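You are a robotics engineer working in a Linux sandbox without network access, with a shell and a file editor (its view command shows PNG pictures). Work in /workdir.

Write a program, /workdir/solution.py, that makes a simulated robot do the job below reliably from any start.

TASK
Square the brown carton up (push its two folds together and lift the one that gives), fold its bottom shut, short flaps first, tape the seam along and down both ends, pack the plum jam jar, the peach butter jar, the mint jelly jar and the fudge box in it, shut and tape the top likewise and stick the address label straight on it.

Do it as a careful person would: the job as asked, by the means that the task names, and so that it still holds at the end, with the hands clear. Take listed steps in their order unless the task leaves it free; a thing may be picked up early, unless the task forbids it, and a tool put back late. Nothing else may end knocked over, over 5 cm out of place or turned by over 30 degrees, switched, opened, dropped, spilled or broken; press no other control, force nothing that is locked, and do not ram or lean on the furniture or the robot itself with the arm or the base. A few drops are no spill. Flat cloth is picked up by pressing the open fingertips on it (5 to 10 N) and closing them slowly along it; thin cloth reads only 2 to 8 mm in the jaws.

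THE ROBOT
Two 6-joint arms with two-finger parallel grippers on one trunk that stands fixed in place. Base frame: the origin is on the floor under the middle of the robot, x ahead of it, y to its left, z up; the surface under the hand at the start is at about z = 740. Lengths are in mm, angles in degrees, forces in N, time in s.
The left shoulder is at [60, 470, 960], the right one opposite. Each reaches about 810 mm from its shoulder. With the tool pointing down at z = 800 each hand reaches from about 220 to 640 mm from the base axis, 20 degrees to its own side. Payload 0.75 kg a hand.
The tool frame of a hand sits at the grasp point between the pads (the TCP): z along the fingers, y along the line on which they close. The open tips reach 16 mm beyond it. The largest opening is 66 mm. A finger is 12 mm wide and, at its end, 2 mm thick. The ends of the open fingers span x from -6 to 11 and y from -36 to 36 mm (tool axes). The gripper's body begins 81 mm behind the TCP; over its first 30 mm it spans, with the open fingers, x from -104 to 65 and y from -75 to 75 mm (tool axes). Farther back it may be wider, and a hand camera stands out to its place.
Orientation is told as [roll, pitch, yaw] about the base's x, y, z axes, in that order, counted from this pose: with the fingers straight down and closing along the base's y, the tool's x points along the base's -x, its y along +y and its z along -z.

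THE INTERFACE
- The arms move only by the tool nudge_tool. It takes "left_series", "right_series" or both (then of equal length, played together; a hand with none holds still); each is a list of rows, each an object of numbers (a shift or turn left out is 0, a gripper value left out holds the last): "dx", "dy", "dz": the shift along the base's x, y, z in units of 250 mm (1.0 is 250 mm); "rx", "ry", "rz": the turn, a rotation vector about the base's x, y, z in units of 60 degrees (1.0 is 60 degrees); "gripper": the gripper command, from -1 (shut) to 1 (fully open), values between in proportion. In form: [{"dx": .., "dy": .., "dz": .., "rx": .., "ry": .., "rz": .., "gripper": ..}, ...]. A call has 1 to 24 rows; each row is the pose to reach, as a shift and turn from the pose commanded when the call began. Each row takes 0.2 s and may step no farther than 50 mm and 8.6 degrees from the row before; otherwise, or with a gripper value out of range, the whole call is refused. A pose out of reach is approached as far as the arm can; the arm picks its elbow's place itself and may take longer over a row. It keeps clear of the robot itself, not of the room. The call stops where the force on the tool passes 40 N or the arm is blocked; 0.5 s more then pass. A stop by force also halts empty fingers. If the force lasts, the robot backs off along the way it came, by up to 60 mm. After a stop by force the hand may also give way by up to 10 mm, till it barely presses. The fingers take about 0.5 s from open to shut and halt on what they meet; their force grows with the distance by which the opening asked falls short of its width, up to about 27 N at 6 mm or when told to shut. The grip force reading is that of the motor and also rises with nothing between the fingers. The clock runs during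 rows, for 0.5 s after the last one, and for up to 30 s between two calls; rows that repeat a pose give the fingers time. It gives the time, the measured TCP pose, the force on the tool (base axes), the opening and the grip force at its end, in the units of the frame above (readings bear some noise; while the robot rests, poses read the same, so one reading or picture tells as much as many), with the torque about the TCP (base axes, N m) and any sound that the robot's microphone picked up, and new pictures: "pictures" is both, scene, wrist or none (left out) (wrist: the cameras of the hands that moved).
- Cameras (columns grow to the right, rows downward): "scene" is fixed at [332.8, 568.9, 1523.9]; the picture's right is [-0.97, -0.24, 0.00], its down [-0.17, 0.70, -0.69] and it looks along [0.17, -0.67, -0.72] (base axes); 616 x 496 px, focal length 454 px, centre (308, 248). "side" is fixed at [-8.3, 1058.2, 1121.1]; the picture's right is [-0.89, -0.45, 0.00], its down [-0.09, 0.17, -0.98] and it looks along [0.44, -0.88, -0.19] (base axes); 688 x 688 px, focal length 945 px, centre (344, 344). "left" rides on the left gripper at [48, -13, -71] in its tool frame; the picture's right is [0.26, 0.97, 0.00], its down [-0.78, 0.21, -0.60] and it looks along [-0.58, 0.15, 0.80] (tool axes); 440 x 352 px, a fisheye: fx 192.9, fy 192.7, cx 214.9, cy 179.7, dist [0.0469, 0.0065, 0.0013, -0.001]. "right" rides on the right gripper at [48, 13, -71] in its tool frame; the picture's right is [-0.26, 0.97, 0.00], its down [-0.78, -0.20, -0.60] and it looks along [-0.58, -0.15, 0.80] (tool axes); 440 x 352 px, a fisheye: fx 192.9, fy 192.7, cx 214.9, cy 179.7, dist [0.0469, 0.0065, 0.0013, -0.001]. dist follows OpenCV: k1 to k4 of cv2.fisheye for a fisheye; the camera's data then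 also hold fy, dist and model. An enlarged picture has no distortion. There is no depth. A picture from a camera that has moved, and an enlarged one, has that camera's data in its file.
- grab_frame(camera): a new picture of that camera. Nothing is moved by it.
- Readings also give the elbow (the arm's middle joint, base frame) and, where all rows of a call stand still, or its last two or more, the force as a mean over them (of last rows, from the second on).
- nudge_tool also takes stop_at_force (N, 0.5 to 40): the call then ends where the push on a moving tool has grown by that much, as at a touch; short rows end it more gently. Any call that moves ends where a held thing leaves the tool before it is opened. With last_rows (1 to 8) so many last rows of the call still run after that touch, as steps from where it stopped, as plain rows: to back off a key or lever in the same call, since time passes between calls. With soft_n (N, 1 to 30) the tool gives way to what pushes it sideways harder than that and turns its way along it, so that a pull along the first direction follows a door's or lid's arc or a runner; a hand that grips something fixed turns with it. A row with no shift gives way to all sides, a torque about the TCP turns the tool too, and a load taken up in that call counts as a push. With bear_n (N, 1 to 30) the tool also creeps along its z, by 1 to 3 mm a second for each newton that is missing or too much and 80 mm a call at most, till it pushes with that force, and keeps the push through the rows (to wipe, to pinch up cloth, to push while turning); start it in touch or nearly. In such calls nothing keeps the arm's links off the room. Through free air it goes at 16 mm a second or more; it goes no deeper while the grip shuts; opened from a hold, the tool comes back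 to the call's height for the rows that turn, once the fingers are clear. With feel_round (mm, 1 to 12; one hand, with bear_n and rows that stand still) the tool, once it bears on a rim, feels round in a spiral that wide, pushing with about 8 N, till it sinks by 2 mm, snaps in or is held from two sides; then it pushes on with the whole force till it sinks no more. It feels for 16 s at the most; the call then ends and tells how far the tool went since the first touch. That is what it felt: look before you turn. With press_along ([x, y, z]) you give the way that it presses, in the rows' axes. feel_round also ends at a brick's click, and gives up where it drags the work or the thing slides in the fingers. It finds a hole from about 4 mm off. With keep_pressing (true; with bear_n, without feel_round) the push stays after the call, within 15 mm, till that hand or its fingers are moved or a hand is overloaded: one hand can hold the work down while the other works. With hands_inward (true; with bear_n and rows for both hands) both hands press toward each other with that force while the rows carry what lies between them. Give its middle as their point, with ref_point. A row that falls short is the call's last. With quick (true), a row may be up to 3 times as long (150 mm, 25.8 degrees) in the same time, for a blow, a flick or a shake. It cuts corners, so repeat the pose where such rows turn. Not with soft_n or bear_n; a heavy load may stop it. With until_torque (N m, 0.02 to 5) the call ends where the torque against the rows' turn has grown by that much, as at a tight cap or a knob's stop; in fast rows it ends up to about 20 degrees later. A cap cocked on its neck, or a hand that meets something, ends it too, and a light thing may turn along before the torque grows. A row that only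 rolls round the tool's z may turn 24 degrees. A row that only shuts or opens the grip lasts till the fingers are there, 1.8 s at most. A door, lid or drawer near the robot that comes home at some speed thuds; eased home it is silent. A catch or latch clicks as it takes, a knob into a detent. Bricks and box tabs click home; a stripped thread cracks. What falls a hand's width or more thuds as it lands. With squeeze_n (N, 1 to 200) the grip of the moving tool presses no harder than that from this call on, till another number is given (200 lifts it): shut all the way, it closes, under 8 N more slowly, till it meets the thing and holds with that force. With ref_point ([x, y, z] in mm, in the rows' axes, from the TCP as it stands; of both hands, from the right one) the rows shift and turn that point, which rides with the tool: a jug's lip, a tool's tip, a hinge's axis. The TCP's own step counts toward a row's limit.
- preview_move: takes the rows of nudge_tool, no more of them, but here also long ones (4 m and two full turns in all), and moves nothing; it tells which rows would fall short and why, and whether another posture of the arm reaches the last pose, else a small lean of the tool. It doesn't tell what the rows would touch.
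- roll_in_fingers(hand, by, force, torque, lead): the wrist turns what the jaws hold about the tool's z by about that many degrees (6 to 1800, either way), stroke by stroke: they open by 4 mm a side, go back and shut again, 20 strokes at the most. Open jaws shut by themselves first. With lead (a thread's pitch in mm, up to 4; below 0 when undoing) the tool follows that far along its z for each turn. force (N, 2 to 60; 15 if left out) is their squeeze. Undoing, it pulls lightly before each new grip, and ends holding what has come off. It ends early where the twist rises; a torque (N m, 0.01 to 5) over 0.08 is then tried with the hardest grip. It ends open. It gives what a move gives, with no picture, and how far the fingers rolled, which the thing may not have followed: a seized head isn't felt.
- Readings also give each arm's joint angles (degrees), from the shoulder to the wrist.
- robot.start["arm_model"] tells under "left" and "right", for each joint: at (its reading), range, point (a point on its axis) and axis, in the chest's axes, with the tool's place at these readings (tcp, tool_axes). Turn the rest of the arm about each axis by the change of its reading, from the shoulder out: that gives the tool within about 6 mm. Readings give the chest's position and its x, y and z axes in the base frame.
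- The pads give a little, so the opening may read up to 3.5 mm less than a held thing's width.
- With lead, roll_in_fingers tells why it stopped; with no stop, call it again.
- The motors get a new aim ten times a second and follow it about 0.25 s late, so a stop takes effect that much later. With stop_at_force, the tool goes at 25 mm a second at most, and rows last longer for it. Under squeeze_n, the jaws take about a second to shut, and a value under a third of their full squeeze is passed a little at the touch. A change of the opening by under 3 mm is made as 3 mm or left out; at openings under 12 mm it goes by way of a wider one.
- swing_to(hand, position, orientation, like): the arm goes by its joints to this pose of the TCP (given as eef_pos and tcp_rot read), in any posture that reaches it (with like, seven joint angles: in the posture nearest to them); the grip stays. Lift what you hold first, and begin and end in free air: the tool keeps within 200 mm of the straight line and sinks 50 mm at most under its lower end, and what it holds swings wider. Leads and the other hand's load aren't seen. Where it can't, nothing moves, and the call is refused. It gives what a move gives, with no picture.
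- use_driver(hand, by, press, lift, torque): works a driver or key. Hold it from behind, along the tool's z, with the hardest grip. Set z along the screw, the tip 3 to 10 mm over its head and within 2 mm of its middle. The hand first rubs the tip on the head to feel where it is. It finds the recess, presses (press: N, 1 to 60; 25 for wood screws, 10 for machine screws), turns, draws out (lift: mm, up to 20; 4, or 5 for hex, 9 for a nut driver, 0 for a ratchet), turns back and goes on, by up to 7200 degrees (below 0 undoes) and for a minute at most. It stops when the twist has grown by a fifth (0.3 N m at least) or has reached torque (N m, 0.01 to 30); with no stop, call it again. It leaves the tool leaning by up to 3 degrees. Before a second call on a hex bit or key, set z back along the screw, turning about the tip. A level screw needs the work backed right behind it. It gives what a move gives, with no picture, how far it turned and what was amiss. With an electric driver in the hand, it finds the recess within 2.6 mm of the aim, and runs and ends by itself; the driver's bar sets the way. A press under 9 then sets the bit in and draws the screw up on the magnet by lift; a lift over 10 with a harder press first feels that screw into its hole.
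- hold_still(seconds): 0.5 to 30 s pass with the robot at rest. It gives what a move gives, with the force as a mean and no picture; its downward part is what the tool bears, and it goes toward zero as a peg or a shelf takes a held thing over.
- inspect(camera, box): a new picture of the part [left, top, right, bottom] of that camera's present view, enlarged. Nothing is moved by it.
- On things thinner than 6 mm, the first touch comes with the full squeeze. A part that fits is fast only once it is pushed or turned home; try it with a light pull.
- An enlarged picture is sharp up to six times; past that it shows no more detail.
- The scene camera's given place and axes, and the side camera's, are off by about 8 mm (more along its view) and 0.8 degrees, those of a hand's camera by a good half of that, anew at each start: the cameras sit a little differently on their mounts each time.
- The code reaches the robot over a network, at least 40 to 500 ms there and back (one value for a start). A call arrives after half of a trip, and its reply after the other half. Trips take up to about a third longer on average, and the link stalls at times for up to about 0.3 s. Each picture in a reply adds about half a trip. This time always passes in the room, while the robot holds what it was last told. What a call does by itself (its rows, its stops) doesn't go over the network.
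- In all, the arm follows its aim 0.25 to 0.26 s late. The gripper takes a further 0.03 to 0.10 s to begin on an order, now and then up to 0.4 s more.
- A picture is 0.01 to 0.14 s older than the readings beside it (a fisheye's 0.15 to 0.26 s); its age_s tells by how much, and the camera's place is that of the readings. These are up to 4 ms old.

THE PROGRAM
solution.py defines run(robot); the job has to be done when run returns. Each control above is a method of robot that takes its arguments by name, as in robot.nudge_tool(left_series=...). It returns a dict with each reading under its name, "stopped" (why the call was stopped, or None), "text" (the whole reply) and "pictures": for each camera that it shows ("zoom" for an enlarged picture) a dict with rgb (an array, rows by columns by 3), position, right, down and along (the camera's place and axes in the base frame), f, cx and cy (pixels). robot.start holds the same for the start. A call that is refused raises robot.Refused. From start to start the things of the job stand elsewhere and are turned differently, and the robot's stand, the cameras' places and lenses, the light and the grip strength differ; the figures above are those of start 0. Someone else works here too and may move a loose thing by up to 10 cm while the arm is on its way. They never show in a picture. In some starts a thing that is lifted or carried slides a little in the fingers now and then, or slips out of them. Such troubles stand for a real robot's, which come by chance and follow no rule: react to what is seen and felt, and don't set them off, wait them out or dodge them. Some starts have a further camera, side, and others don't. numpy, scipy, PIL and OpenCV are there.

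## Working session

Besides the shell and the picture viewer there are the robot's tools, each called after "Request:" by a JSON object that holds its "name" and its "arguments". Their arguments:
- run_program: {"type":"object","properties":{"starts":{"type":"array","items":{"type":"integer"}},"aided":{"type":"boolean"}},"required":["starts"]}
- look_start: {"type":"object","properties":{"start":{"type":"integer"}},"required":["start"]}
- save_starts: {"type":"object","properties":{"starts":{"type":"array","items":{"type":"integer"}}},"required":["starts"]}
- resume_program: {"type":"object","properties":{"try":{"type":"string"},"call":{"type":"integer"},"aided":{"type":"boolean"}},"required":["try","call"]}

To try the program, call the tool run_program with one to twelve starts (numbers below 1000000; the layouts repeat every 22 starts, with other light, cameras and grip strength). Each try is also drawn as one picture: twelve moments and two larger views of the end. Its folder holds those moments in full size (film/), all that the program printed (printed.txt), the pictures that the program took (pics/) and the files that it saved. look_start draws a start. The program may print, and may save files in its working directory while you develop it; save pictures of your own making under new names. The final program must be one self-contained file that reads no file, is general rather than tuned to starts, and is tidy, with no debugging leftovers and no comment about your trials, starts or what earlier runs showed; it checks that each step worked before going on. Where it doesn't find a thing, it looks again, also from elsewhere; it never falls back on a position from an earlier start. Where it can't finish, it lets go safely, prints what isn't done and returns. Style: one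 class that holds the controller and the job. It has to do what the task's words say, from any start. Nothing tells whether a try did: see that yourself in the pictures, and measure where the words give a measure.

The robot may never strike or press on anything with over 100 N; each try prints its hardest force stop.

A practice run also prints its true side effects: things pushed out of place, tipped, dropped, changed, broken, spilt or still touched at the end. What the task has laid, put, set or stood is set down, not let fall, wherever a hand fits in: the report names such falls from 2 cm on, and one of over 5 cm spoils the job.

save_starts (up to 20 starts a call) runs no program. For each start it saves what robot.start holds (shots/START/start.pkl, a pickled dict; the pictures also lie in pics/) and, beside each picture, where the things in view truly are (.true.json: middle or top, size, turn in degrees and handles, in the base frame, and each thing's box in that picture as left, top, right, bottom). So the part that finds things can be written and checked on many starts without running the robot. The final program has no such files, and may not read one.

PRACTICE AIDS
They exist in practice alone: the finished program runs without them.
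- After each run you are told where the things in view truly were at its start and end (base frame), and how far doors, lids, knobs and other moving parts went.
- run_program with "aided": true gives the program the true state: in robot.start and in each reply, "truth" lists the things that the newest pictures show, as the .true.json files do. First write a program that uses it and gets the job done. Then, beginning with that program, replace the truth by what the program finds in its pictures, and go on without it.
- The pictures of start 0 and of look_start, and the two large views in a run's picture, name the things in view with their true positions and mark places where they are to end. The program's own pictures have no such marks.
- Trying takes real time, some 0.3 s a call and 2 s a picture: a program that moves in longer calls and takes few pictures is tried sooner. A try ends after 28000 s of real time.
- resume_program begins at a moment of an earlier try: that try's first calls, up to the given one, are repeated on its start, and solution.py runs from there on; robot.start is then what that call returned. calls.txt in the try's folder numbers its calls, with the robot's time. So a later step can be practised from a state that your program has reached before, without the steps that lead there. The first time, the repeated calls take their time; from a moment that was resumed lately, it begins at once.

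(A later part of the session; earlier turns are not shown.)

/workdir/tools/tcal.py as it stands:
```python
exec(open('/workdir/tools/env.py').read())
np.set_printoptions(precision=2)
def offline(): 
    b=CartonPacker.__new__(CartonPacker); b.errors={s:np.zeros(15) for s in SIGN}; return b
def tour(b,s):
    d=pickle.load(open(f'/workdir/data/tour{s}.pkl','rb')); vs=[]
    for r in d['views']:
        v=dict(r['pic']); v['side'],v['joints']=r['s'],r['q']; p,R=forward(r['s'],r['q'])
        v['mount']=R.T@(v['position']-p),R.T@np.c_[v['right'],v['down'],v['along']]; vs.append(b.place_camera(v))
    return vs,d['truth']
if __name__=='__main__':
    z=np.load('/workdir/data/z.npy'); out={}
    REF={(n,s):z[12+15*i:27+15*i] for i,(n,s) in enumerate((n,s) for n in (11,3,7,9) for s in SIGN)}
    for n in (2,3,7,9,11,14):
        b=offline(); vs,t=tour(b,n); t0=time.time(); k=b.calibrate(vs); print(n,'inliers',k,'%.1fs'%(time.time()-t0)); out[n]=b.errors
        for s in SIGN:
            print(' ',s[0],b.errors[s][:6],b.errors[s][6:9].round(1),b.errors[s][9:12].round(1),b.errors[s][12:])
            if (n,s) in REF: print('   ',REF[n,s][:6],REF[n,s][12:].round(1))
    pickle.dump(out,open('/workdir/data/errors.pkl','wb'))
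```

```bash
cd /workdir && cat src/c_calibrate.py src/d_see.py src/j_find.py src/k_open.py
```

```text
    # ------------------------------------------------------------------ cameras

    def look(self, side):
        """A picture from a hand's camera, with the joint angles it was taken at."""
        self.reply = self.robot.hold_still(seconds=.5)
        view = dict(self.robot.grab_frame(camera=side)['pictures'][side])
        view.update(side=side, joints=self.joints(side), opening=self.opening(side))
        point, rot = forward(side, view['joints'])
        view['mount'] = (rot.T @ (view['position'] - point),
                         rot.T @ np.c_[view['right'], view['down'], view['along']])
        return self.place_camera(view)

    def place_camera(self, view):
        error = self.errors[view['side']]
        point, rot = self.true_pose(view['side'], view['joints'])
        view['eye'] = point + rot @ (view['mount'][0] + error[9:12])
        view['axes'] = rot @ from_rotvec(error[12:]) @ view['mount'][1]
        return view

    @staticmethod
    def lens(view, angle):
        """Picture radius, in focal lengths, of a ray `angle` radians off the fisheye's axis."""
        return angle * np.polyval([*view['dist'][::-1], 1], angle * angle)

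    def rays(self, view, pixels):
        """Directions, in the camera's axes, that these pixels look along."""
        flat = (np.asarray(pixels, float) - (view['cx'], view['cy'])) / (view['f'], view['fy'])
        radius = np.linalg.norm(flat, axis=-1, keepdims=True) + 1e-9
        angles = np.linspace(0, 1.6, 800)
        angle = np.interp(radius, self.lens(view, angles), angles)
        return np.concatenate([flat / radius * np.sin(angle), np.cos(angle)], -1)

    def project(self, view, points):
        local = (points - view['eye']) @ view['axes']
        radius = np.linalg.norm(local[..., :2], axis=-1, keepdims=True) + 1e-9
        scale = self.lens(view, np.arctan2(radius, local[..., 2:])) / radius
        return local[..., :2] * scale * (view['f'], view['fy']) + (view['cx'], view['cy'])

    def match_features(self, views):
        """Rays to the same spots from pairs of views: (view, view, ray, ray), as arrays."""
        sift = cv2.SIFT_create(700, contrastThreshold=.015, enable_precise_upscale=True)
        found = []
        for view in views:
            points, marks = sift.detectAndCompute(
                cv2.cvtColor(view['rgb'], cv2.COLOR_RGB2GRAY), None)
            small = [i for i, point in enumerate(points) if point.size < 12]
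            marks = np.sqrt(marks[small] / marks[small].sum(1, keepdims=True))
            found.append((self.rays(view, [points[i].pt for i in small]), marks))
        matches = []
        for i, (rays_i, marks_i) in enumerate(found):
            for j, (rays_j, marks_j) in enumerate(found[:i]):
                unlike = 1 - marks_i @ marks_j.T
                best = unlike.argmin(1)
                least, second = np.partition(unlike, 1, axis=1)[:, :2].T
                on_fingers = np.linalg.norm(rays_i - rays_j[best], axis=1) < .02
                good = ((least < .55 * second) & ~on_fingers
                        & (unlike.argmin(0)[best] == np.arange(len(best))))
                matches += [(i, j, rays_i[k], rays_j[best[k]]) for k in np.flatnonzero(good)]
        return [np.array(column) for column in zip(*matches)]

    def calibrate(self, views):
        """Finds the errors of joints and camera mounts with which all views agree."""
        first, second, rays_a, rays_b = self.match_features(views)
        spread = np.tile(vec(1, .4, .4, 3, 2, 3, 2, 2, 1, 4, 4, 4, .3, .3, .3), 2)

        def misses(x):
            self.errors = {'left': x[:15].copy(), 'right': x[15:].copy()}
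            eyes = np.array([self.place_camera(view)['eye'] for view in views])
            axes = np.array([view['axes'] for view in views])
            a = np.einsum('nij,nj->ni', axes[first], rays_a)
            b = np.einsum('nij,nj->ni', axes[second], rays_b)
            base = unit(eyes[second] - eyes[first])
            across_a, across_b = np.cross(base, a), np.cross(base, b)
            size = np.sqrt((across_a**2 + across_b**2).sum(1) + .01)
            return (across_a * b).sum(1) / size * views[0]['f']

        x = np.zeros(30)
        for gate, scale in ((25, 5), (6, 1.5), (2, .5)):
            kept = np.abs(misses(x)) < gate

            def residuals(x):
                soft = np.sqrt(np.log1p((misses(x)[kept] / scale)**2))
                return np.r_[np.copysign(soft, misses(x)[kept]) * .5, x / spread]
            x = least_squares(residuals, x, x_scale=spread, ftol=1e-4).x
        return np.count_nonzero(np.abs(misses(x)) < 1)


    # ------------------------------------------------------------------ seeing

    def unhidden(self, view):
        """Where a picture shows the room, and not the fingers or the rim of the lens."""
        rows, columns = view['rgb'].shape[:2]
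        mask = np.zeros((rows, columns), np.uint8)
        cv2.circle(mask, (round(view['cx']), round(view['cy'])), 215, 1, -1)
        point, rot = self.true_pose(view['side'], view['joints'])
        for k in (1, -1):
            rings = np.array([[(x * half, k * (view['opening'] / 2 + y), z)
                               for x in (1, 0, -1) for y in (-2, thick)]
                              for z in np.linspace(19, -73, 14)
                              for half, thick in [np.minimum(vec(8, 4) + (16 - z) * vec(.32, .4), 27)]])
            pixels = self.project(view, point + rings @ rot.T).astype(np.int32)
            for pair in zip(pixels, pixels[1:]):
                cv2.fillConvexPoly(mask, cv2.convexHull(np.vstack(pair)), 0)
        return mask.astype(np.float32)

    def tints(self, view):
        """The picture as warmth, redness, brightness and a fourth layer that is 1 where it counts."""
        if 'tints' not in view:
            red, green, blue = np.moveaxis(np.log(view['rgb'].astype(np.float32) + 6), 2, 0)
            mask, light = self.unhidden(view), (red + green + blue) / 3
            around = cv2.blur(light * mask, (101, 101)) / (cv2.blur(mask, (101, 101)) + 1e-6)
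            view['tints'] = np.dstack([red - blue, 1.7 * (.58 * red - green + .42 * blue),
                                       light - around, mask])
        return view['tints'] - np.append(self.table_tint[view['side']], 0).astype(np.float32)

    def sample(self, view, image, points):
        """What an image of this view holds at a two-dimensional array of points."""
        return cv2.remap(image, self.project(view, points).astype(np.float32), None, cv2.INTER_LINEAR)

    def balance_colours(self, views):
        """Takes the table's own tint, as each camera shows it, for neutral."""
        table = level_grid(vec(480, 0, TABLE), 160, 560, 20)
        for side in SIGN:
            seen = np.vstack([self.sample(view, self.tints(view), table).reshape(-1, 4)
                              for view in views if view['side'] == side])
            self.table_tint[side] += np.median(seen[seen[:, 3] > .99, :3], axis=0) * (1, 1, 0)

    def top_view(self, views, grid):
        """The tints of a level grid of points, from the views that see each point best."""
        total = np.zeros(grid.shape[:2] + (4,))
        for view in views:
            seen = self.sample(view, self.tints(view), grid)
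            ray = view['eye'] - grid
            weight = (seen[..., 3] > .99) * (1e5 * ray[..., 2] / np.linalg.norm(ray, axis=2)**3 / 300)**2
            total += seen * weight[..., None]
        return (total[..., :3] / (total[..., 3:] + 1e-9)).astype(np.float32)

    @staticmethod
    def likeness(top, shapes, yaw, step):
        """For each point of a top view, how well a pattern laid there correlates with it."""
        size = max(math.hypot(abs(x) + a, abs(y) + b) + r for x, y, a, b, r, _ in shapes) + 12
        grid = level_grid(0, size, size, step) @ rz(yaw)
        pattern, mask = np.zeros(grid.shape, np.float32), np.zeros(grid.shape[:2], np.float32)
        for *shape, tint in shapes:
            distance = outside(grid, *shape)
            pattern += np.clip(.5 - distance / (step + 1), 0, 1)[..., None] * (tint - pattern)
            mask = np.maximum(mask, distance < size / 8)
        mask /= mask.sum()
        pattern -= (pattern * mask[..., None]).sum((0, 1))
        product = sum(cv2.filter2D(top[..., i], -1, pattern[..., i] * mask) for i in range(3))
        variance = (cv2.filter2D(top * top, -1, mask) - cv2.filter2D(top, -1, mask)**2).sum(2)
        expected = (pattern**2 * mask[..., None]).sum()
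        return product / np.sqrt(expected * (np.maximum(variance, 0) + expected / 8))

    def match_pattern(self, name, views, centre, span, yaws, step, avoid=()):
        """The (likeness, place, yaw) that fits a thing's pattern best within a span of a centre."""
        margin = 225 if name == CARTON else 175 if name == GUN else 100
        grid = level_grid(vec(*centre[:2], 0), span[0] + margin, span[1] + margin, step)
        allowed = outside(grid, *centre[:2], *span, 0) <= 0
        for place in avoid:
            allowed &= outside(grid, *place[:2], 0, 0, 45) > 0
        layers = [(self.top_view(views, grid + Z * z), shapes) for z, shapes in PATTERNS[name]]
        best = -1, centre, 0
        for yaw in yaws:
            fits = allowed * np.mean([self.likeness(*layer, yaw, step) for layer in layers], axis=0)
            if fits.max() > best[0]:
                best = fits.max(), grid[np.unravel_index(fits.argmax(), fits.shape)], yaw
        return best

    def locate(self, name, views, centre, span, yaws, avoid=()):
        """The same, first roughly and then to the millimetre."""
        step = 5 if name in (CARTON, GUN) else 3
        _, centre, yaw = self.match_pattern(name, views, centre, span, yaws, step, avoid)
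        yaws = [0] if name in JARS else yaw + np.arange(-6, 6.1, 1.5)
        fit, centre, yaw = self.match_pattern(name, views, centre, (9, 9), yaws, step / 3)
        return fit, vec(*centre[:2], PATTERNS[name][0][0]), yaw

    # ------------------------------------------------------------------ finding things

    def watch(self, *sides):
        """Pictures of the carton from above the near corners of the table."""
        for side in sides:
            k = SIGN[side]
            self.swing(side, (vec(260, k * 205 + self.things[CARTON][0][1] / 2, 1040), hand(-k * 55)))
        self.move(**{side: [self.shifted(side, 0, 66)] for side in sides})
        return [self.look(side) for side in sides]

    def survey(self):
        views = []
        for side in SIGN:
            self.swing_joints(side, TOUR[-1])
        for side in SIGN:
            for joints in TOUR:
                self.swing_joints(side, joints)
                views.append(self.look(side))
        self.calibrate(views)
        self.find_all(views)

    # ------------------------------------------------------------------ opening the carton

    def at(self, x, y, z, rot, *opening):
        """Fingertips at a place in the carton's frame."""
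        centre, yaw = self.things[CARTON]
        return tips_at(centre + rz(yaw) @ vec(x, y, z), rz(yaw) @ rot, *opening)

    def gap(self):
        """The y of the gun's left side and of the feeder's right side."""
        (gun, _), (feeder, yaw) = self.things[GUN], self.things[FEEDER]
        return gun[1] + 65, feeder[1] - np.abs(cos_sin(yaw)).sum() * 60

    def work_place(self):
        """Where the carton stands for taping, and which way its seam runs."""
        low, high = self.gap()
        return vec(400, max(min(-5, high - 190), low + 115, -35), 0), -10

    @staticmethod
    def on_fold(k, inward, z, lean):
        """Place and attitude of open fingers at the flat carton's left (1) or right (-1) fold."""
        return 0, k * (HALF_FLAT - inward), z, hand(-k * 90, 90 - lean)

    def raising(self, k, angle):
        """The same while the short walls rise to this angle."""
        c, s = cos_sin(angle)
        press = 8 if angle < 40 else 3
        if k > 0:
            return self.on_fold(k, press + self.slide * (1 - c), 4, 15 + angle * .4)
        return self.on_fold(k, press + (145 - self.slide) * (1 - c), 6 + 140 * s, 20)

    def next_stop(self, yaw):
        """Where the flat carton is slid to: far turns are made where there is most room."""
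        place, heading = self.flat_place
        if abs(yaw - heading) > 58:
            return vec(430, sum(self.gap()) / 2, TABLE), yaw + np.sign(heading - yaw) * 58
        return place, heading

    def plan_squaring(self):
        """Chooses where the flat carton is to lie, so that the hands fit in at both folds."""
        plans = []
        for self.slide in (100, 125, 150):
            poses = [(k, self.on_fold(k, -14, 4, 10)) for k in (1, -1)]
            poses += [(k, self.raising(k, angle)) for k in (1, -1) for angle in (0, 35, 55, 75, 90)]
            shape = np.vstack([rectangle(122, 174), rectangle(122, 103) + Y * (72 - self.slide)] + [
                hand_outline(SIDE[k], tips_at(vec(x, y, z), rot), 66)
                for k, (x, y, z, rot) in poses])
            for x, y, yaw in itertools.product(range(410, 501, 15), range(-160, 161, 10), (-8, 0, 8)):
                points = shape @ rz(yaw).T + (x, y, TABLE)
                cost = (5 * max(0, 18 - self.clearance(points, (CARTON,) + ITEMS)) + abs(x - 445) / 6
                        + abs(y + 72 - self.slide - 4 * yaw) / 10 + abs(yaw) / 2 + self.slide / 15)
                plans.append((cost, (vec(x, y, TABLE), yaw), self.slide, points))
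        _, self.flat_place, self.slide, self.swept = min(plans, key=lambda plan: plan[0])
        centre, yaw = self.things[CARTON]
        while yaw != self.flat_place[1]:
            place, heading = self.next_stop(yaw)
            self.swept = np.vstack([self.swept] + [
                rectangle(122, 174) @ rz(yaw + (heading - yaw) * t).T + centre + (place - centre) * t
                for t in np.linspace(.2, 1, 5)])
            centre, yaw = place, heading

    def line_up_flat(self):
        """Slides the flat carton, under both hands, to where its folds can be got at."""
        for _ in range(6):
            centre, yaw = self.find_carton('flat')
            place, heading = self.next_stop(yaw)
            shift, turn = place - centre, heading - yaw
            if abs(turn) < 3 and np.linalg.norm(shift) < 9:
                return

            def spot(k, t, z):
                point = centre + shift * t + rz(turn * (t - .5)) @ Y * k * 72 + Z * z
                return within_reach(SIDE[k], tips_at(point, hand(-k * 90, 70), 0))

            self.both(lambda k: [spot(k, 0, 130), spot(k, 0, 30)])
            self.settle(*SIGN)
            self.both(lambda k: [spot(k, 0, 1)], speed=40)
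            self.both(lambda k: [spot(k, t, 1) for t in (.25, .5, .75, 1)], speed=50)
            self.trace('dragged')
            self.both(lambda k: [spot(k, 1, 18)], speed=15)
            self.both(lambda k: [spot(k, 1, 130)])
        raise Unfinished('the flat carton would not slide into place')

    def square(self):
        """Pushes the folds together, lifts the right one and bends the walls past square."""
        def fold(k, inward, z, lean):
            return self.at(*self.on_fold(k, inward, z, lean), 66)

        def bent(k, angle):
            c, s = cos_sin(angle)
            if k > 0:
                return fold(k, 3 + self.slide + 200 * (1 - c), 4 + 200 * s, 51 + angle * .3)
            return fold(k, 148 - self.slide - min(angle, 10) / 2, 146, 20 + angle * .15)

        self.both(lambda k: [fold(k, 0, 130, 10), fold(k, -14, 15, 10)])
        self.settle(*SIGN, within=1)
        self.both(lambda k: [fold(k, -14, 4, 10)], speed=30)
        self.settle(*SIGN, within=1)
        self.trace('down')
        self.both(lambda k: [fold(k, 5, 4, 15 - 3 * k)], speed=25)
        self.trace('in')
        self.both(lambda k: [fold(k, 7, 24 - 20 * k, 17 - 3 * k)], speed=30)
        for inward in range(16, 41, 6):
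            self.both(lambda k: [fold(k, inward, 24 - 20 * k, 18 - 2 * k)], speed=20)
            tips = [self.pose(side)[0] + self.pose(side)[1][:, 2] * FINGERTIP for side in SIGN]
            self.trace(inward, round(np.linalg.norm((tips[0] - tips[1])[:2])))
            if np.linalg.norm((tips[0] - tips[1])[:2]) < 2 * HALF_FLAT - 22:
                break
        self.both(lambda k: [self.at(*self.raising(k, a)) for a in (28, 35, 50, 70, 90)], speed=50)
        self.trace('square')
        self.both(lambda k: [bent(k, a) for a in (4, 10, 20, 30, 40, 50)], speed=50)
        self.trace('bent')
        self.both(lambda k: [bent(k, a) for a in (40, 30, 20, 10, 0)], speed=60)
        self.move(left=[self.shifted('left', vec(0, 25, 10)), self.shifted('left', vec(0, 50, 170))],
                  right=[self.shifted('right', vec(0, -50, 0)), self.shifted('right', vec(0, -70, 70))],
                  speed=80)

    def stand_up(self):
        """Takes the open carton by both short bottom flaps and stands it on its top end."""
        centre, yaw = self.things[CARTON]
        middle = centre + rz(yaw) @ (rx(self.skew) @ Z * HALF_WIDTH + Z * 1.5)
        place = self.work_place()[0] * (0, .5, 0) + X * 390

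        def flap(k, t, height, back=0, *opening):
            axes = rz(yaw * (1 - t)) @ ry(90 * t)
            skewed = axes @ rx(self.skew * max(1 - 2 * t, 0))
            rot = axes @ hand(0, 17)
            point = middle + (place - middle) * min(1.5 * t, 1)
            point = vec(*point[:2], height) + axes @ Y * k * HALF_LENGTH + skewed @ vec(-85, 0, 30)
            return (point - rot[:, 2] * back, rot) + opening

        for side, k in SIGN.items():
            self.swing(side, flap(k, 0, middle[2] + 80, 70), flap(k, 0, middle[2]), flap(k, 1, 878))
        self.both(lambda k: [flap(k, 0, middle[2], 60, 50)])
        self.settle(*SIGN)
        self.both(lambda k: [flap(k, 0, middle[2])], speed=70)
        self.both(lambda k: [flap(k, 0, middle[2], 0, 0)], hold=4)
        self.trace('pinched')
        self.both(lambda k: [flap(k, t, z) for t, z in ((.17, 860), (.45, 888), (.72, 895), (1, 878))],
                  speed=100)
        self.both(lambda k: [flap(k, 1, 858)], speed=40)
        self.trace('stood')
        self.both(lambda k: [flap(k, 1, 861, 0, 40)], hold=3)
        self.move(**{side: [self.shifted(side, Z * 10), within_reach(side, self.shifted(side, Z * 75))]
                     for side in SIGN})
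        self.things[CARTON] = place, -90

    def crease_short_flaps(self):
        """Bends both short bottom flaps right in, so that they spring back only to shut."""
        def straddle(k, out, z, lean, opening):
            return self.at(-k * out, 7, z - 4, rz(90) @ rx(-k * lean) @ DOWN, opening)

        def push(k, angle, radius, lean, opening, off=0):
            out, z = on_flap(HALF_LENGTH, angle, radius, off)
            c, s = cos_sin(lean)
            return straddle(k, out + c * opening / 2, z - s * opening / 2, lean, opening)

        self.both(lambda k: [push(k, 0, 120, 25, 0, 30), push(k, 0, 50, 25, 0, 25)])
        self.settle(*SIGN)
        self.both(lambda k: [push(k, *way) for way in (
            (0, 50, 25, 0), (25, 50, 20, 0), (50, 46, 10, 30), (75, 42, 5, 60), (100, 38, 5, 60),
            (125, 35, 5, 60))], speed=60)
        for opening in (30, 16, 8):
            self.both(lambda k: [straddle(k, 104 - opening / 2, -25, 5, opening)], speed=30, hold=1)
        self.trace('creased')
        self.both(lambda k: [straddle(k, 85, -22, 5, 60), straddle(k, 85, 50, 10, 60),
                             straddle(k, 100, 110, 15, 60)], speed=60)
```

```bash
cd /workdir && cat src/m_pack.py src/n_shut.py src/o_tape.py src/p_label.py src/x_job.py
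```

```text
    # ------------------------------------------------------------------ packing

    def clearance(self, points, but=()):
        """Least distance from these points to the things on the table."""
        return min(block_distance(points, BLOCKS[self.shape if name == CARTON else name], *place)
                   for name, place in self.things.items() if name not in but)

    def grasp(self, name, heading, flatter, lean):
        """The pose that holds an item, and the one to come at it from.

        A jar is come at level, so that the fingers centre it, the box from above.
        """
        centre, yaw = self.things[name]
        box = name == FUDGE
        rot = rz(heading + box * wrap(yaw - heading, 180)) @ rx(lean) @ hand(0, PACK_PITCH - flatter)
        point = vec(*centre[:2], TABLE + (32 if box else 51) - abs(lean) / 3) - rot[:, 2] * 8
        return (point, rot), (point - 45 * unit(rot[:, 2] * (1, 1, box)), rot)

    def grasp_cost(self, name, side, way):
        poses = self.grasp(name, *way)
        joints = [self.postures(side, pose)[0] for pose in poses]
        if reach(side, *poses[0]) > 590 or min(map(joint_room, joints)) < 5:
            return math.inf
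        outline = np.vstack([hand_outline(side, pose, 66) for pose in poses])
        room = min(self.clearance(outline, [name]), outline[:, 2].min() - TABLE + 10,
                   np.maximum(outline[:, 0] - PLATFORM[0], outline[:, 2] - PLATFORM[1]).min())
        return (4 * max(0, 15 - room) + 2 * (way[1] + abs(way[2]))
                + 2 * max(0, 22 - min(q[4] for q in joints)) + max(abs(q[3]) for q in joints) / 20
                + abs(joints[0][5]) / 20 + reach(side, poses[0][0], DOWN) / 20)

    def choose_grasp(self, name):
        """The arm, and the heading, flatness and lean of its hand, that suit an item best."""
        if name == FUDGE:
            ways = [(self.things[name][1] + turn, 0, lean)
                    for turn in (0, 180) for lean in range(-30, 31, 10)]
        else:
            ways = [(heading, flatter, 0)
                    for heading in range(-180, 180, 15) for flatter in (0, 8, 16)]
        cost, side, way = min((self.grasp_cost(name, side, way), side, way)
                              for side in SIGN for way in ways)
        if cost == math.inf:
            raise Unfinished(f'the {name} is out of reach')
        return side, way

    def holds(self, side, name):
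        return abs(self.opening(side) - WIDTHS[name]) < 7

    def pick(self, name):
        """Takes an item up. Gives the arm and the way its hand stands to the item."""
        for _ in range(5):
            side, way = self.choose_grasp(name)
            point, rot = self.grasp(name, *way)[1]
            self.swing(side, within_reach(side, (point + Z * 130, rot)))
            self.grip(side, 66)
            if not self.still_there(name, side):
                continue
            self.go(side, within_reach(side, self.grasp(name, *way)[1]))
            self.settle(side)
            if self.still_there(name, side):
                grasp = self.grasp(name, *way)[0]
                self.go(side, grasp, speed=60)
                self.grip(side, 0, squeeze_n=10 if name == FUDGE else 200)
                self.payload[side] = .05 if name == FUDGE else .2
                self.go(side, within_reach(side, self.shifted(side, Z * 20)), speed=60)
                self.trace('picked', name, way)
                if self.holds(side, name):
                    return side, way
                self.let_go(side, 66)
            self.go(side, within_reach(side, self.shifted(side, Z * 130)))
        raise Unfinished(f'the {name} could not be picked up')

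    def let_go(self, side, opening):
        self.grip(side, opening, squeeze_n=200)
        self.payload[side] = 0

    def in_lane(self, name, centre):
        """Whether an item here would be in the way of the work on the carton."""
        if centre[0] < 605 and abs(centre[1] - self.work_place()[0][1]) < 270:
            return True
        return self.shape == 'flat' and block_distance(self.swept, BLOCKS[name], centre, 0) < 25

    def free_spot(self, name, side):
        """A bare place aside, handy for this arm and near the item."""
        centre = self.things[name][0]
        spots = [vec(x, y * SIGN[side], TABLE) for x in range(420, 641, 20) for y in range(200, 561, 20)]
        return min(spots, key=lambda spot: (
            1000 * (self.in_lane(name, spot) or not self.is_bare(spot))
            + 10 * max(0, 90 - self.clearance(spot[None], [name]))
            + abs(np.linalg.norm((spot - SHOULDER[side])[:2]) - 550)
            + np.linalg.norm(spot - centre) / 5))

    def set_aside(self, name, side, way):
        """Carries the held item to a free spot and turns it for a good grasp."""
        start, rot = self.grasp(name, *way)[0]
        spot = self.free_spot(name, side)

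        def cost(heading):
            self.things[name] = spot, heading
            return (self.grasp_cost(name, side, (heading, *way[1:]))
                    + self.grasp_cost(name, side, (heading, 0, 0)) + abs(wrap(heading - way[0])) / 15)

        heading = min(range(-90, 91, 15), key=cost)
        self.things[name] = spot, heading
        point, turned = self.grasp(name, heading, *way[1:])[0]
        self.go(side, within_reach(side, (start + Z * 95, rot)), (point + Z * 95, turned),
                (point + Z * 15, turned))
        self.lower(side, point[2] - 1)
        self.trace('aside', name, spot)
        self.let_go(side, 66)
        self.go(side, within_reach(side, self.shifted(side, Z * 130)))

    def clear_lane(self):
        self.plan_squaring()
        for name in ITEMS:
            if self.in_lane(name, self.things[name][0]):
                self.set_aside(name, *self.pick(name))

    def put_in(self, name, side, grasp, end):
        """Takes the held item in at the far side, where the hand fits, and over to its slot."""
        k = SIGN[side]
        level = grasp[0][2] + 7

        def pose(x, y, above, turn):
            centre, yaw = self.things[CARTON]
            rot = hand(yaw - k * (90 - turn), PACK_PITCH)
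            point = centre + rz(yaw) @ vec(x, -k * y, 0) - rot[:, 2] * 8
            return within_reach(side, (vec(*point[:2], level + above), rot))

        entry, slot = (28, (8, 24, 8, 5)) if name == FUDGE else (34, (end * 52, 43, 8, end * 35))
        self.go(side, within_reach(side, (grasp[0] + Z * 190, grasp[1])), pose(0, entry, 195, 0))
        self.go(side, pose(0, entry, 178, 0), speed=60)
        self.settle(side, within=3)
        self.go(side, pose(0, entry, 40, 0), speed=70)
        self.trace('in')
        self.go(side, pose(*slot), speed=40)
        self.lower(side, level - 2)
        self.trace('down')
        self.let_go(side, WIDTHS[name] + 8)
        self.go(side, pose(slot[0] * .8, entry, 35, slot[3] * .8), pose(0, entry, 50, 0), speed=50)
        self.go(side, pose(0, entry, 150, 0))
        self.shift(side, vec(-40, k * 170, 20), 66)
        del self.things[name]

    def pack(self):
        ends = {side: [1, -1] for side in SIGN}
        for name in ITEMS:
            self.find_carton('open')
            side, way = self.pick(name)
            if any(way[1:]):
                self.set_aside(name, side, way)
                side, way = self.pick(name)
            self.put_in(name, side, self.grasp(name, *way)[0], 0 if name == FUDGE else ends[side].pop())

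    # ------------------------------------------------------------------ folding

    def hold_short_flaps(self):
        """Folds both short flaps in; the right hand's open fingers end up one on each."""
        def near(angle, out=0):
            x, z = on_flap(HALF_LENGTH, angle, 45, out)
            return self.at(-x, 18, z - 4, hand(-15, 45), 0)

        def far(angle, out=0):
            x, z = on_flap(HALF_LENGTH, angle, min(52 + angle / 3, 66), out)
            return self.at(x - 33, -14, z - 4, hand(90, 55 + min(angle, 90) / 5, 180), 66)

        for side, (point, rot, opening) in (('left', near(0, 25)), ('right', far(0, 25))):
            self.swing(side, within_reach(side, (point + Z * 70, rot)))
            self.go(side, (point, rot, opening))
        self.settle('left', 'right')
        self.move(left=[near(a) for a in (0, 15, 30, 45, 60, 75, 90, 98)],
                  right=[far(a) for a in (0, 10, 20, 30, 40, 50, 60, 70)], speed=50)
        self.trace('near')
        self.go('right', far(85), far(100), speed=40)
        self.trace('far')
        self.go('left', near(80), near(70, 30), self.at(-170, 60, 120, hand(-15, 45)), speed=80)
        self.trace('both')

    def left_flap(self, angle, out=0):
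        y, z = on_flap(HALF_WIDTH, angle, 56, out)
        return self.at(-20, y, z + 3, HOLDING, 0)

    def right_flap(self, angle, out=0):
        y, z = on_flap(HALF_WIDTH, angle, 54, out)
        return self.at(min(max(angle, 0), 90) * .4, -y, z + 3, hand(90, 50, 180), 0)

    def shut_top(self):
        """Ends with the left hand across the seam, holding both long flaps."""
        self.hold_short_flaps()
        point, rot, _ = self.left_flap(0, 25)
        self.swing('left', (point + Z * 70, rot))
        self.go('left', self.left_flap(0, 25))
        self.settle('left')
        self.go('left', *[self.left_flap(a) for a in (0, 15, 30, 45, 60, 75, 90, 103)], speed=50)
        self.trace('left')
        self.shift('right', Z * 100)
        self.fold_right_flap()
        self.go('left', self.left_flap(75), speed=50)
        self.hold_seam()

    def fold_right_flap(self):
        point, rot, _ = self.right_flap(0, 25)
        self.swing('right', (point + Z * 60, rot))
        self.go('right', self.right_flap(0, 25))
        self.settle('right')
        self.go('right', *[self.right_flap(a) for a in (0, 15, 30, 45, 60, 75, 90, 103)], speed=50)
        self.trace('right')

    def hold_seam(self):
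        """The left hand goes from its flap across the seam and holds both; the right lets go."""
        self.go('left', self.at(-20, 0, 22, HOLDING), self.at(-20, -17, 12, HOLDING),
                self.at(-20, -17, -14, HOLDING), speed=50)
        self.go('right', self.right_flap(80, 20), self.at(30, -110, 110, hand(90, 50, 180), 50))
        self.trace('hold')
        self.find_carton('inverted' if self.shape == 'standing' else 'shut', 'right')

    def shut_bottom(self):
        """Turns the carton by one long flap, folds the other, then that one, and holds both."""
        start, yaw = self.things[CARTON]
        place, heading = self.work_place()
        place[2] = start[2]

        def pinch(angle, back=0, *opening):
            x, y, z = Y * HALF_WIDTH + rx(angle) @ vec(-70 - back, 0, 48)
            return self.at(x, y, z, rx(angle) @ hand(0, 8), *opening)

        above, path = (pinch(0, 70)[0] + Z * 40, pinch(0)[1]), []
        for t in np.linspace(1, 0, 7):
            self.things[CARTON] = start + (place - start) * t, yaw + (heading + 4 - yaw) * t
            path.insert(0, pinch(0))
        self.swing('left', above, *path)
        self.go('left', pinch(0, 50, 44))
        self.settle('left')
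        self.go('left', pinch(0), speed=60)
        self.grip('left', 0)
        self.trace('pinched')
        self.go('left', *path, speed=60, turn=20)
        self.things[CARTON] = place, heading
        self.trace('turned')
        self.find_carton('standing', 'right')
        self.fold_right_flap()
        self.go('left', *[pinch(a) for a in (0, 20, 40, 60, 72, 45)], speed=50)
        self.trace('rolled')
        self.go('left', pinch(45, 0, 30), pinch(45, 0), pinch(45, 60), speed=50)
        self.shift('left', vec(0, 40, 60), 0)
        self.swing('left', self.at(-20, 90, 110, HOLDING))
        self.go('left', self.left_flap(40, 15), *[self.left_flap(a) for a in (45, 60, 75)], speed=50)
        self.hold_seam()

    def flip(self):
        """Squeezes the long walls between both hands and turns the carton the right way up."""
        start, yaw = self.things[CARTON]
        place = self.work_place()[0]

        def wall(k, t, z, y=68):
            point = start + (place - start) * t
            pitch = 12 + (33 if t < .5 else 23) * abs(cos_sin(180 * t)[0])**3
            heading = yaw + (-10 - yaw) * t
            return tips_at(vec(*point[:2], z) + rz(heading) @ Y * k * y,
                           hand(heading - k * 90, pitch, 180 + k * 180 * t), 66)

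        for side, k in SIGN.items():
            self.swing(side, wall(k, 0, 930, 110))
        self.both(lambda k: [wall(k, 0, 834, 100)])
        self.settle(*SIGN)
        self.both(lambda k: [wall(k, 0, 834)], speed=30)
        self.trace('squeezed')
        grip = np.mean([self.pose(side)[0][2] for side in SIGN]) - wall(1, 0, 0)[0][2]
        self.both(lambda k: [wall(k, 0, 920)], speed=60)
        self.both(lambda k: [wall(k, t, 920) for t in np.linspace(0, 1, 13)])
        height = wall(1, 1, TABLE + start[2] + 3 - grip)[0][2]
        self.both(lambda k: [wall(k, 1, TABLE + start[2] + 28 - grip)], speed=60)
        self.move(**{side: [self.shifted(side, Z * (height - self.pose(side)[0][2] - 2))]
                     for side in SIGN}, speed=30)
        self.trace('set down')
        self.both(lambda k: [wall(k, 1, 822, 105), wall(k, 1, 980, 150)], speed=100)
        self.things[CARTON] = vec(*place[:2], 840), -10

    # ------------------------------------------------------------------ taping

    def gun_lying(self, roll, up=0, turn=0):
        """The hand on the gun's handle, with the gun rolled up about its length on the table."""
        centre, yaw = self.gun_home
        c, s = cos_sin(roll)
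        axes = rz(yaw + turn) @ rx(roll)
        handle = vec(*centre[:2], TABLE + 29 * c + 48 * s + up) - rz(yaw) @ GUN_CENTRE
        return handle + axes @ self.gun_grip[0], axes @ self.gun_grip[1]

    def take_gun(self):
        self.gun_home = self.things[GUN]
        self.gun_grip = GUN_GRIP
        point = self.gun_lying(0)[0]
        rot = self.gun_lying(10)[1]
        self.swing_joints('right', self.postures('right', (point - rot[:, 2] * 130, rot))[1])
        self.go('right', (point - rot[:, 2] * 50, rot, 50))
        self.settle('right')
        self.go('right', (point, rot), speed=60)
        self.grip('right', 0)
        self.payload['right'] = .45
        self.go('right', *[self.gun_lying(roll) for roll in (10, 20, 30, 40)], self.gun_lying(55, 30),
                self.gun_lying(75, 90, -10), self.gun_lying(90, 200, -25), turn=20)

    def put_gun_back(self):
        self.go('right', self.gun_lying(90, 280, -25), self.gun_lying(90, 200, -25),
                self.gun_lying(75, 90, -10), self.gun_lying(55, 30), turn=20)
        self.settle('right')
        self.go('right', *[self.gun_lying(roll) for roll in (40, 30, 20, 10)], turn=20, speed=40)
        self.grip('right', 60)
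        self.payload['right'] = 0
        self.shift('right', -130 * self.goal('right')[1][:, 2])

    def roller_at(self, x, z, pitch, twist=0):
        """The hand that puts the roller here over the seam; a twist of the wrist presses it on."""
        centre, yaw = self.things[CARTON]
        axes = rz(yaw) @ ry(pitch) @ rx(90)
        point = centre + rz(yaw) @ vec(x, 0, z) + axes @ (self.gun_grip[0] - ROLLER)
        return point, rz(yaw) @ ry(pitch + twist) @ rx(90) @ self.gun_grip[1]

    def roll(self, *places, speed=30):
        done = self.go('right', *[self.roller_at(*place) for place in places], speed=speed, turn=15)
        self.tape_report(places[-1])
        return done

    def tape_seam(self):
        """One strip: up the far end, along the seam and down the near end."""
        self.go('right', self.gun_lying(90, self.things[CARTON][0][2] - 610, -25))
        self.roll((150, 90, 45), (138, 40, 84), speed=120)
        self.measure_gun()
        self.roll((132, -45, 84), speed=60)
        self.settle('right')
        self.roll((116, -45, 84), (110, -45, 84, 22))
        self.roll((110, -8, 84, 22))
        self.roll((116, -8, 84))
        self.measure_gun()
        self.roll((116, 24, 86), (90, 24, 88))
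        self.roll((82, 4, 88), (72, -8, 88))
        self.roll((55, -9, 88))
        self.go('left', self.shifted('left', Z * 50), self.at(-20, 50, 40, HOLDING),
                self.at(-20, 50, -14, HOLDING), speed=60)
        self.roll((-20, -9, 86), speed=40)
        self.roll((-75, -9, 84))
        self.roll((-100, -9, 82), (-128, -4, 78))
        self.roll((-128, -14, 40))
        self.measure_gun()
        self.roll((-128, -14, 40))
        self.settle('right')
        self.roll((-112, -14, 40), (-108, -14, 40, -20))
        self.roll((-108, -50, 40, -20))
        for pitch in (47, 54, 60):
            self.roll((-108, -50, pitch, -20))
            if 'snap' in self.reply['text']:
                break
        self.roll((-125, -50, 48), (-150, -50, 48), (-150, 50, 48), speed=60)
        self.go('left', self.shifted('left', Z * 70), self.shifted('left', vec(30, 100, 100)))
        self.roll((0, 120, 45), speed=100)

    # ------------------------------------------------------------------ labelling

    def label_pinch(self, heading, up=0, back=0):
        """The left hand on the corner of the label that stands out from the feeder."""
        centre, yaw = self.things[LABEL]
        axes = rz(yaw + 90)
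        point = centre + axes @ (vec(-49, 22, up) - rz(heading) @ X * back)
        return tips_at(point, axes @ hand(heading, 15, -90))

    def take_label(self):
        def room(heading):
            poses = [self.label_pinch(heading, 0, back) for back in (0, 45)]
            wrists = [point - rot[:, 2] * HAND for point, rot in poses]
            return min(min(wrist[0] for wrist in wrists) - 240, 0) - abs(heading + 70)

        heading = max(range(-80, -44, 10), key=room)
        self.swing('left', self.label_pinch(heading, 110, 60), self.label_pinch(heading),
                   self.at(-49, 51, 20, hand(heading, 15, -90)))
        self.go('left', self.label_pinch(heading, 0, 45) + (24,))
        self.settle('left')
        self.still_there(LABEL, 'left')
        self.go('left', self.label_pinch(heading), speed=30)
        self.grip('left', 0)
        self.trace('label', heading)
        axes = rz(self.things[LABEL][1] + 90)
        self.go('left', *[self.shifted('left', axes @ shift)
                          for shift in ((0, 0, 15), (-20, 0, 40), (-60, 0, 80))], speed=30)
        return heading

    def stick_label(self):
        """Lays the label on the left top flap, along the seam, and presses it on."""
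        heading = self.take_label()

        def laid(z, pitch, droop):
            return self.at(-49, 51, z, ry(-droop) @ hand(heading, pitch, -90))

        def dab(x, y, z):
            return self.at(x, y, z, hand(90, 60), 50)

        self.swing('right', dab(0, -60, 150)[:2])
        self.go('left', self.shifted('left', Z * 50), laid(90, 8, 15))
        self.settle('left')
        self.look('left')
        self.go('left', laid(40, 8, 15), laid(25, 8, 12), laid(14, 12, 5), laid(7, 15, 0), speed=30)
        self.go('right', dab(22, 22, 30))
        self.go('right', dab(22, 22, -6), speed=40)
        self.trace('pressed')
        self.grip('left', 14)
        self.shift('left', -40 * self.goal('left')[1][:, 2], speed=30)
        self.shift('left', vec(0, 60, 100), 66)
        for x, y in ((22, 57), (22, 5), (-22, 5), (-22, 30), (-22, 57)):
            self.go('right', self.shifted('right', Z * 26), dab(x, y, 20), dab(x, y, -6), speed=70)
        self.shift('right', vec(0, -80, 120), 66)

    # ------------------------------------------------------------------ the job

    def open_carton(self):
        self.line_up_flat()
        self.square()
        self.find_carton('tube')

    def make_bottom(self):
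        self.stand_up()
        self.find_carton('standing')
        self.crease_short_flaps()
        self.find_carton('standing')

    def tape(self):
        self.take_gun()
        self.tape_seam()
        self.put_gun_back()
        self.find_carton(self.shape)

    def top(self):
        self.find_carton('open')
        self.shut_top()

    def label(self):
        self.stick_label()
        self.find_carton('shut')

    def steps(self):
        return [('survey', self.survey), ('lane', self.clear_lane), ('open', self.open_carton),
                ('stand', self.make_bottom), ('bottom', self.shut_bottom), ('tape1', self.tape),
                ('flip', self.flip), ('pack', self.pack), ('top', self.top), ('tape2', self.tape),
                ('label', self.label)]
```

```bash
cd /workdir && cat exp/dev.py mk lg pv tools/sub.py tools/env.py tools/data.py; cat /tmp/t4.py
```

```text
import pickle, base64, json, time, zlib, traceback
np.set_printoptions(precision=1, suppress=True, linewidth=170)
V=vec; K=tuple(SIGN.items()); TN={GUN:'red tape gun'}
class Tap:
    def __init__(s,r,b): s.r,s.b=r,b
    def __getattr__(s,n):
        f=getattr(s.r,n)
        if n in('start','Refused'): return f
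        def g(**k):
            o=f(**k)
            if o.get('pictures'): s.b.note(o)
            return o
        return g
def log(*a):
    with open('log.txt','a') as f: print(' '.join(' '.join(map(str,a)).split()),file=f)
class Dev(CartonPacker):
    SKIP=('robot','reply','truth','fresh','views','saved')
    def __init__(self, robot):
        if 'left_eef_pos' not in robot.start: robot.start.update(robot.hold_still(seconds=.5))
        self.truth={}; self.fresh={}; self.saved=[]; self.step=''
        super().__init__(Tap(robot,self)); self.note(robot.start)
        if ST: self.__dict__.update(pickle.loads(zlib.decompress(base64.b64decode(ST))))
    def state(self, tag):
        d={k:v for k,v in self.__dict__.items() if k not in self.SKIP}
        with open('state.txt','a') as f: f.write(json.dumps([tag,self.reply['time'],base64.b64encode(zlib.compress(pickle.dumps(d))).decode()])+'\n')
    def note(self, r):
        t=r.get('truth') or []
        if isinstance(t,dict): t=t['things']
        self.fresh={x['name']:x for x in t}; self.truth.update(self.fresh)
    def look(self,side):
        v=super().look(side); self.saved.append(dict(v,truth=dict(self.fresh),step=self.step,time=self.reply['time'],other=self.joints('left' if side=='right' else 'right'),things=dict(self.things),by=traceback.extract_stack()[-2].name)); return v
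    def plan_rows(self, paths, speed, turn):
        for s in paths:
            m=max(reach(s,*w[:2]) for w in paths[s])
            if m>604: log('  ! far',s,round(m))
        rows=super().plan_rows(paths,speed,turn)
        for s in paths:
            q=min((r[s][0] for r in rows),key=joint_room)
            if joint_room(q)<1: log('  ! limit',s,q)
            if min(abs(r[s][0][4]) for r in rows)<8: log('  ! singular',s)
        return rows
    def extra(self):
        x=[l[:110] for l in self.reply['text'].split('\n') if l and not l.startswith(('left_','right_','time','chest')) and 'joints allow' not in l]
        if x: log('  !',[f.name+':%d'%f.lineno for f in traceback.extract_stack() if f.name not in('go','move','both','shift','grip','extra','swing','swing_joints','run_steps')][-1],x)
    def move(self,*a,**k):
        ok=super().move(*a,**k); self.extra(); return ok
    def swing_joints(self,*a):
        ok=super().swing_joints(*a)
        if not ok: self.extra()
        return ok
    def trace(self, *tag):
        log(*tag,*['| %s e%s F%s o%.0f'%(s[0],np.round(self.pose(s)[0]-self.goal(s)[0]).astype(int),np.round(self.force(s)).astype(int),self.opening(s)) for s in SIGN])
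    def snap(self, cam): return self.robot.grab_frame(camera=cam)
    def zoom(self, cam, p, half):
        c=self.cams.get(cam)
        if not c: return
        d=np.asarray(p,float)-c['position']; z=d@c['along']
        u=c['cx']+c['f']*(d@c['right'])/z; v=c['cy']+c['f']*(d@c['down'])/z; h=c['f']*half/z; H,W=2*c['cy'],2*c['cx']; hw=h*W/H
        return self.robot.inspect(camera=cam,box=[int(max(0,u-hw)),int(max(0,v-h)),int(min(W,u+hw)),int(min(H,v+h))])
    def angles(self,t): return ' '.join('%s=%g'%(''.join(w[0] for w in n.split()[2:]),x['now']) for n,x in sorted(t.items()) if 'now' in x)
    def run_steps(self,first=None,last=None):
        if not ST: self.cams={c:{k:v for k,v in p.items() if k!='rgb'} for c,p in self.robot.start['pictures'].items() if c in('scene','side')}
        st=self.steps(); names=[n for n,_ in st]
        try:
            for n,f in st[names.index(first or names[0]):names.index(last or names[-1])+1]:
                self.step=n; log('==',n,round(self.reply['time'])); f(); self.state(n)
            print('through',n,round(self.reply['time']))
        except Exception as e:
            print('FAILED in',self.step,repr(e)[:200]); log(traceback.format_exc())
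        finally: pickle.dump(dict(views=self.saved,errors=self.errors),open('views.pkl','wb'))
def carton_truth(t,shape,near):
    f=t[CARTON]; c=V(*f['centre']); a=f['yaw']+90
    if shape=='flat': return V(*c[:2],TABLE)+rz(a)@V(0,-72,0),wrap(a)
    if shape=='tube': return V(*c[:2],TABLE),wrap(a)
    up=shape in('open','shut'); c=c+rz(a)@X*(-74.5 if up else 74.5)
    return V(*c[:2],840 if up else 911),near+wrap(a-90-near,180)
class Aided(Dev):
    def is_bare(self,spot): return True
    def take(self,t,n):
        x=t.get(TN.get(n,n))
        if x: self.things[n]=V(*x['centre']),x['yaw']
        return x
    def find_all(self,views):
        for n in ITEMS+(GUN,FEEDER,LABEL): self.take(self.truth,n)
        self.things[CARTON]=carton_truth(self.truth,'flat',0)
    def still_there(self,n,side):
        old=self.things[n][0]; self.look(side)
        if not self.take(self.fresh,n): self.snap('scene'); self.take(self.fresh,n)
        d=np.linalg.norm(self.things[n][0]-old)
        if d>12: log('MOVED',n,old,self.things[n][0])
        return d<12
    def find_carton(self,shape,*sides):
        n=len(self.saved); self.watch(*(sides or SIGN)); t={}
        for v in self.saved[n:]: t.update(v['truth']); v['shape']=shape
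        self.shape=shape; self.things[CARTON]=carton_truth(t,shape,self.things[CARTON][1])
        for m in ITEMS+(GUN,FEEDER):
            if m in self.things: self.take(t,m)
        c,a=self.things[CARTON]; log('C',shape,c,a,'tilt',t[CARTON]['tilt'],self.angles(t),*[m[:4]+str(np.round(rz(-a)@(V(*t[m]['centre'])-c)).astype(int))+str(t[m]['tilt'] or '') for m in ITEMS+(LABEL,) if m in t and np.linalg.norm(V(*t[m]['centre'])-c)<130])
        w=[x['now'] if 'left' in m or 'right' in m else 180-x['now'] for m,x in t.items() if m.endswith('wall')]
        self.skew=90-np.mean(w)
        if shape=='tube' and abs(self.skew)>30: raise Unfinished('not squared')
        if shape!='flat' and shape!='tube' and abs(t[CARTON]['tilt']-90)>12: raise Unfinished('tilted')
        return self.things[CARTON]
    def measure_gun(b):
        p,R=b.pose('right'); G=R@b.gun_grip[1].T; c=p+G@(V(150,0,0)-b.gun_grip[0]); b.look('right'); g=gun_truth(b.fresh,G)
        for cam in b.cams:
            if not g: b.zoom(cam,c,130); g=gun_truth(b.fresh,G)
        gr=g[1].T@(p-g[0]); a=to_rotvec(g[1].T@R@RG.T); log('  grip',gr,a); b.saved[-1]['gun']=g
        b.gun_grip=V(gr[0],0,gr[2]),ry(a[1])@RG
    def tape_report(b,l):
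        W=rz(b.things[CARTON][1]); log(l,'t%.2f'%(b.torque('right')@W[:,1]),'e',np.round(W.T@(b.pose('right')[0]-b.goal('right')[0])),'F%.0f'%b.force('right')[2])
RG=rz(180)@DOWN
def gun_truth(t,G0):
    t=t.get('red tape gun')
    if not t or 'handles' not in t: return None
    H=V(*t['handles'][0]); d=V(*t['centre'])-H
    def f(x):
        G=Rotation.from_rotvec(x).as_matrix()@G0
        return np.r_[G@V(94.3,17.2,0)-d,(math.degrees(math.acos(G[2,2]))-t['tilt'])*1.5,x*.5]
    r=least_squares(f,V(.01,.01,.01)); return H,Rotation.from_rotvec(r.x).as_matrix()@G0
def chk(tag,s,poses,kg=0,n=6):
    ps=[poses[0][:2]]+[blend(a,b,(i+1)/n) for a,b in zip(poses,poses[1:]) for i in range(n)]; o=[]
    for q in inverse(s,*ps[0]):
        qs=[q]
        for p in ps[1:]: qs.append(min((x+360*np.round((qs[-1]-x)/360) for x in inverse(s,*p)),key=lambda x:np.abs(x-qs[-1]).sum()))
        o.append('room %d bend %d'%(min(map(joint_room,qs)),min(abs(q[4]) for q in qs)))
    print(tag,s,'reach %d load %.1f'%(max(reach(s,*p) for p in ps),max(shoulder_load(inverse(s,*p)[0],kg) for p in ps)),'| A',o[0],'| B',o[1])
#!/bin/bash
# usage: ./mk CLASS [first [last [run start tag]]]   builds a dev solution.py; prints the call number to resume from
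cd /workdir; cat src/[a-y]_*.py > solution.py
python3 - "$@" >> solution.py <<'P'
import json,sys,glob
a=sys.argv[1:]+['']*6; st=None
if a[3]:
    d='/workdir/runs/%03d_start%s'%(int(a[3]),a[4])
    tag,t,st=[x for x in map(json.loads,open(d+'/state.txt')) if str(x[0])==a[5]][-1]
    n=[l.split()[0] for l in open(d+'/calls.txt') if l.split()[0].isdigit() and float(l.split()[1])<=t+.051][-1]
    print('resume',d,n,file=sys.stderr)
print('\nST=',repr(st)); print(open('/workdir/exp/dev.py').read())
print(open(a[0]).read() if a[0].endswith('.py') else 'def run(robot): %s(robot).run_steps(%r,%r)'%tuple(a[:3]))
P
python3 -c "import ast;ast.parse(open('/workdir/solution.py').read())"
#!/bin/bash
# usage: ./lg run start [from-step [width]]
f=/workdir/runs/$(printf %03d $1)_start$2/log.txt
sed -n "/^== ${3:-}/,\$p" $f | grep -v '^File\|^\^\|^~\|^self\.' | sed 's/\[ /[/g; s/brown carton//g' | cut -c1-${4:-170}
#!/bin/bash
# usage: ./pv run cols width [first last]: montage of the run's pictures to view/a.jpg
d=$(ls -d runs/$(printf %03d $1)*); f=$(ls $d/pics/*.png | grep -v /000_ | sed -n "${4:-1},${5:-99}p")
python3 tools/mont.py view/a.jpg $2 $3 $f
def sub(f,a,b):
    s=open('/workdir/'+(f if '/' in f else 'src/'+f)).read(); assert a in s,(f,a); open('/workdir/'+(f if '/' in f else 'src/'+f),'w').write(s.replace(a,b))
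def cut(f,a,b,new):
    p='/workdir/'+(f if '/' in f else 'src/'+f); s=open(p).read(); i=s.index(a); j=s.index(b,i) if b else len(s); open(p,'w').write(s[:i]+new+s[j:])
import glob
exec(''.join(open(f).read() for f in sorted(glob.glob('/workdir/src/[a-y]_*.py')))+'\nST=None\n'+open('/workdir/exp/dev.py').read())
import sys; sys.path.insert(0,'/workdir/tools')
exec(open('/workdir/tools/tcal.py').read().split("if __name__")[0]); from summ import truth as shot_truth
from PIL import Image
def run_views(run,s):
    d=pickle.load(open('/workdir/runs/%03d_start%d/views.pkl'%(run,s),'rb')); b=offline(); b.errors=d['errors']; return b,[b.place_camera(v) for v in d['views']]
def tours():
    E=pickle.load(open('/workdir/data/errors.pkl','rb'))
    for n in (2,3,14):
        b=offline(); b.errors=E[n]; vs,t=tour(b,n); yield n,b,vs,{**shot_truth(n),**t}
    for f in sorted(glob.glob('/workdir/runs/*/views.pkl')):
        r,s=f.split('/')[3].split('_start'); b,vs=run_views(int(r),int(s)); vs=[v for v in vs if v['by']=='survey'][:26]
        if vs and int(s) not in tours.seen:
            tours.seen.add(int(s)); t=dict(shot_truth(int(s)%22)) if int(s)<22 else {}
            for v in vs: t.update(v['truth'])
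            yield int(s),b,vs,t
tours.seen={2,3,14}
def sheet(ims,cols,path='/workdir/view/a.jpg'):
    h,w=ims[0].shape[:2]; M=np.zeros((h*((len(ims)-1)//cols+1),w*cols,3),'u1')
    for i,m in enumerate(ims): M[i//cols*h:][:h,i%cols*w:][:,:w]=m if m.ndim==3 else m[...,None]
    Image.fromarray(M).save(path,quality=88)
exec(open('/workdir/tools/data.py').read())
ims=[]
for n,b,vs,t in tours():
    b.table_tint={s:np.zeros(3) for s in SIGN}
    for v in vs: v.setdefault('opening',66)
    t0=time.time(); b.balance_colours(vs); o=[]; C=V(500,-40,0); SP=(260,600)
    if n==14:
        for z in (749,806): ims.append((np.clip(b.top_view(vs,level_grid(V(500,-40,z),300,650,2))[::-1,::-1]*150+100,0,255)).astype('u1'))
        m=vs[0]['rgb']*(.5+.5*b.unhidden(vs[0]))[...,None]+(1-b.unhidden(vs[0]))[...,None]*V(80,0,0); ims.append(cv2.resize(m.astype('u1'),ims[0].shape[1::-1]))
    for name in (CARTON,GUN,LABEL,FUDGE):
        f,c,a=b.locate(name,vs,C,SP,range(0,180 if name in(CARTON,FUDGE) else 360,10)); tn=TN.get(name,name)
        tc,ta=(carton_truth(t,'flat',0) if name==CARTON else (V(*t[tn]['centre']),t[tn]['yaw'])) if tn in t else (c,a)
        o.append('%s %.2f %s %.0f'%(name[:3],f,(c-tc)[:2].round().astype(int),wrap(a-ta,180)))
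    av=[]
    for i in range(4):
        f,c,a=b.locate(JARS[0],vs,C,SP,[0],av); av.append(c); e=min((c-t[j]['centre'] for j in JARS if j in t),key=np.linalg.norm); o.append('j %.2f %s'%(f,e[:2].round().astype(int)))
    print(n,'%.0fs'%(time.time()-t0),' '.join(' | '.join(o).split()))
sheet(ims,2)
```

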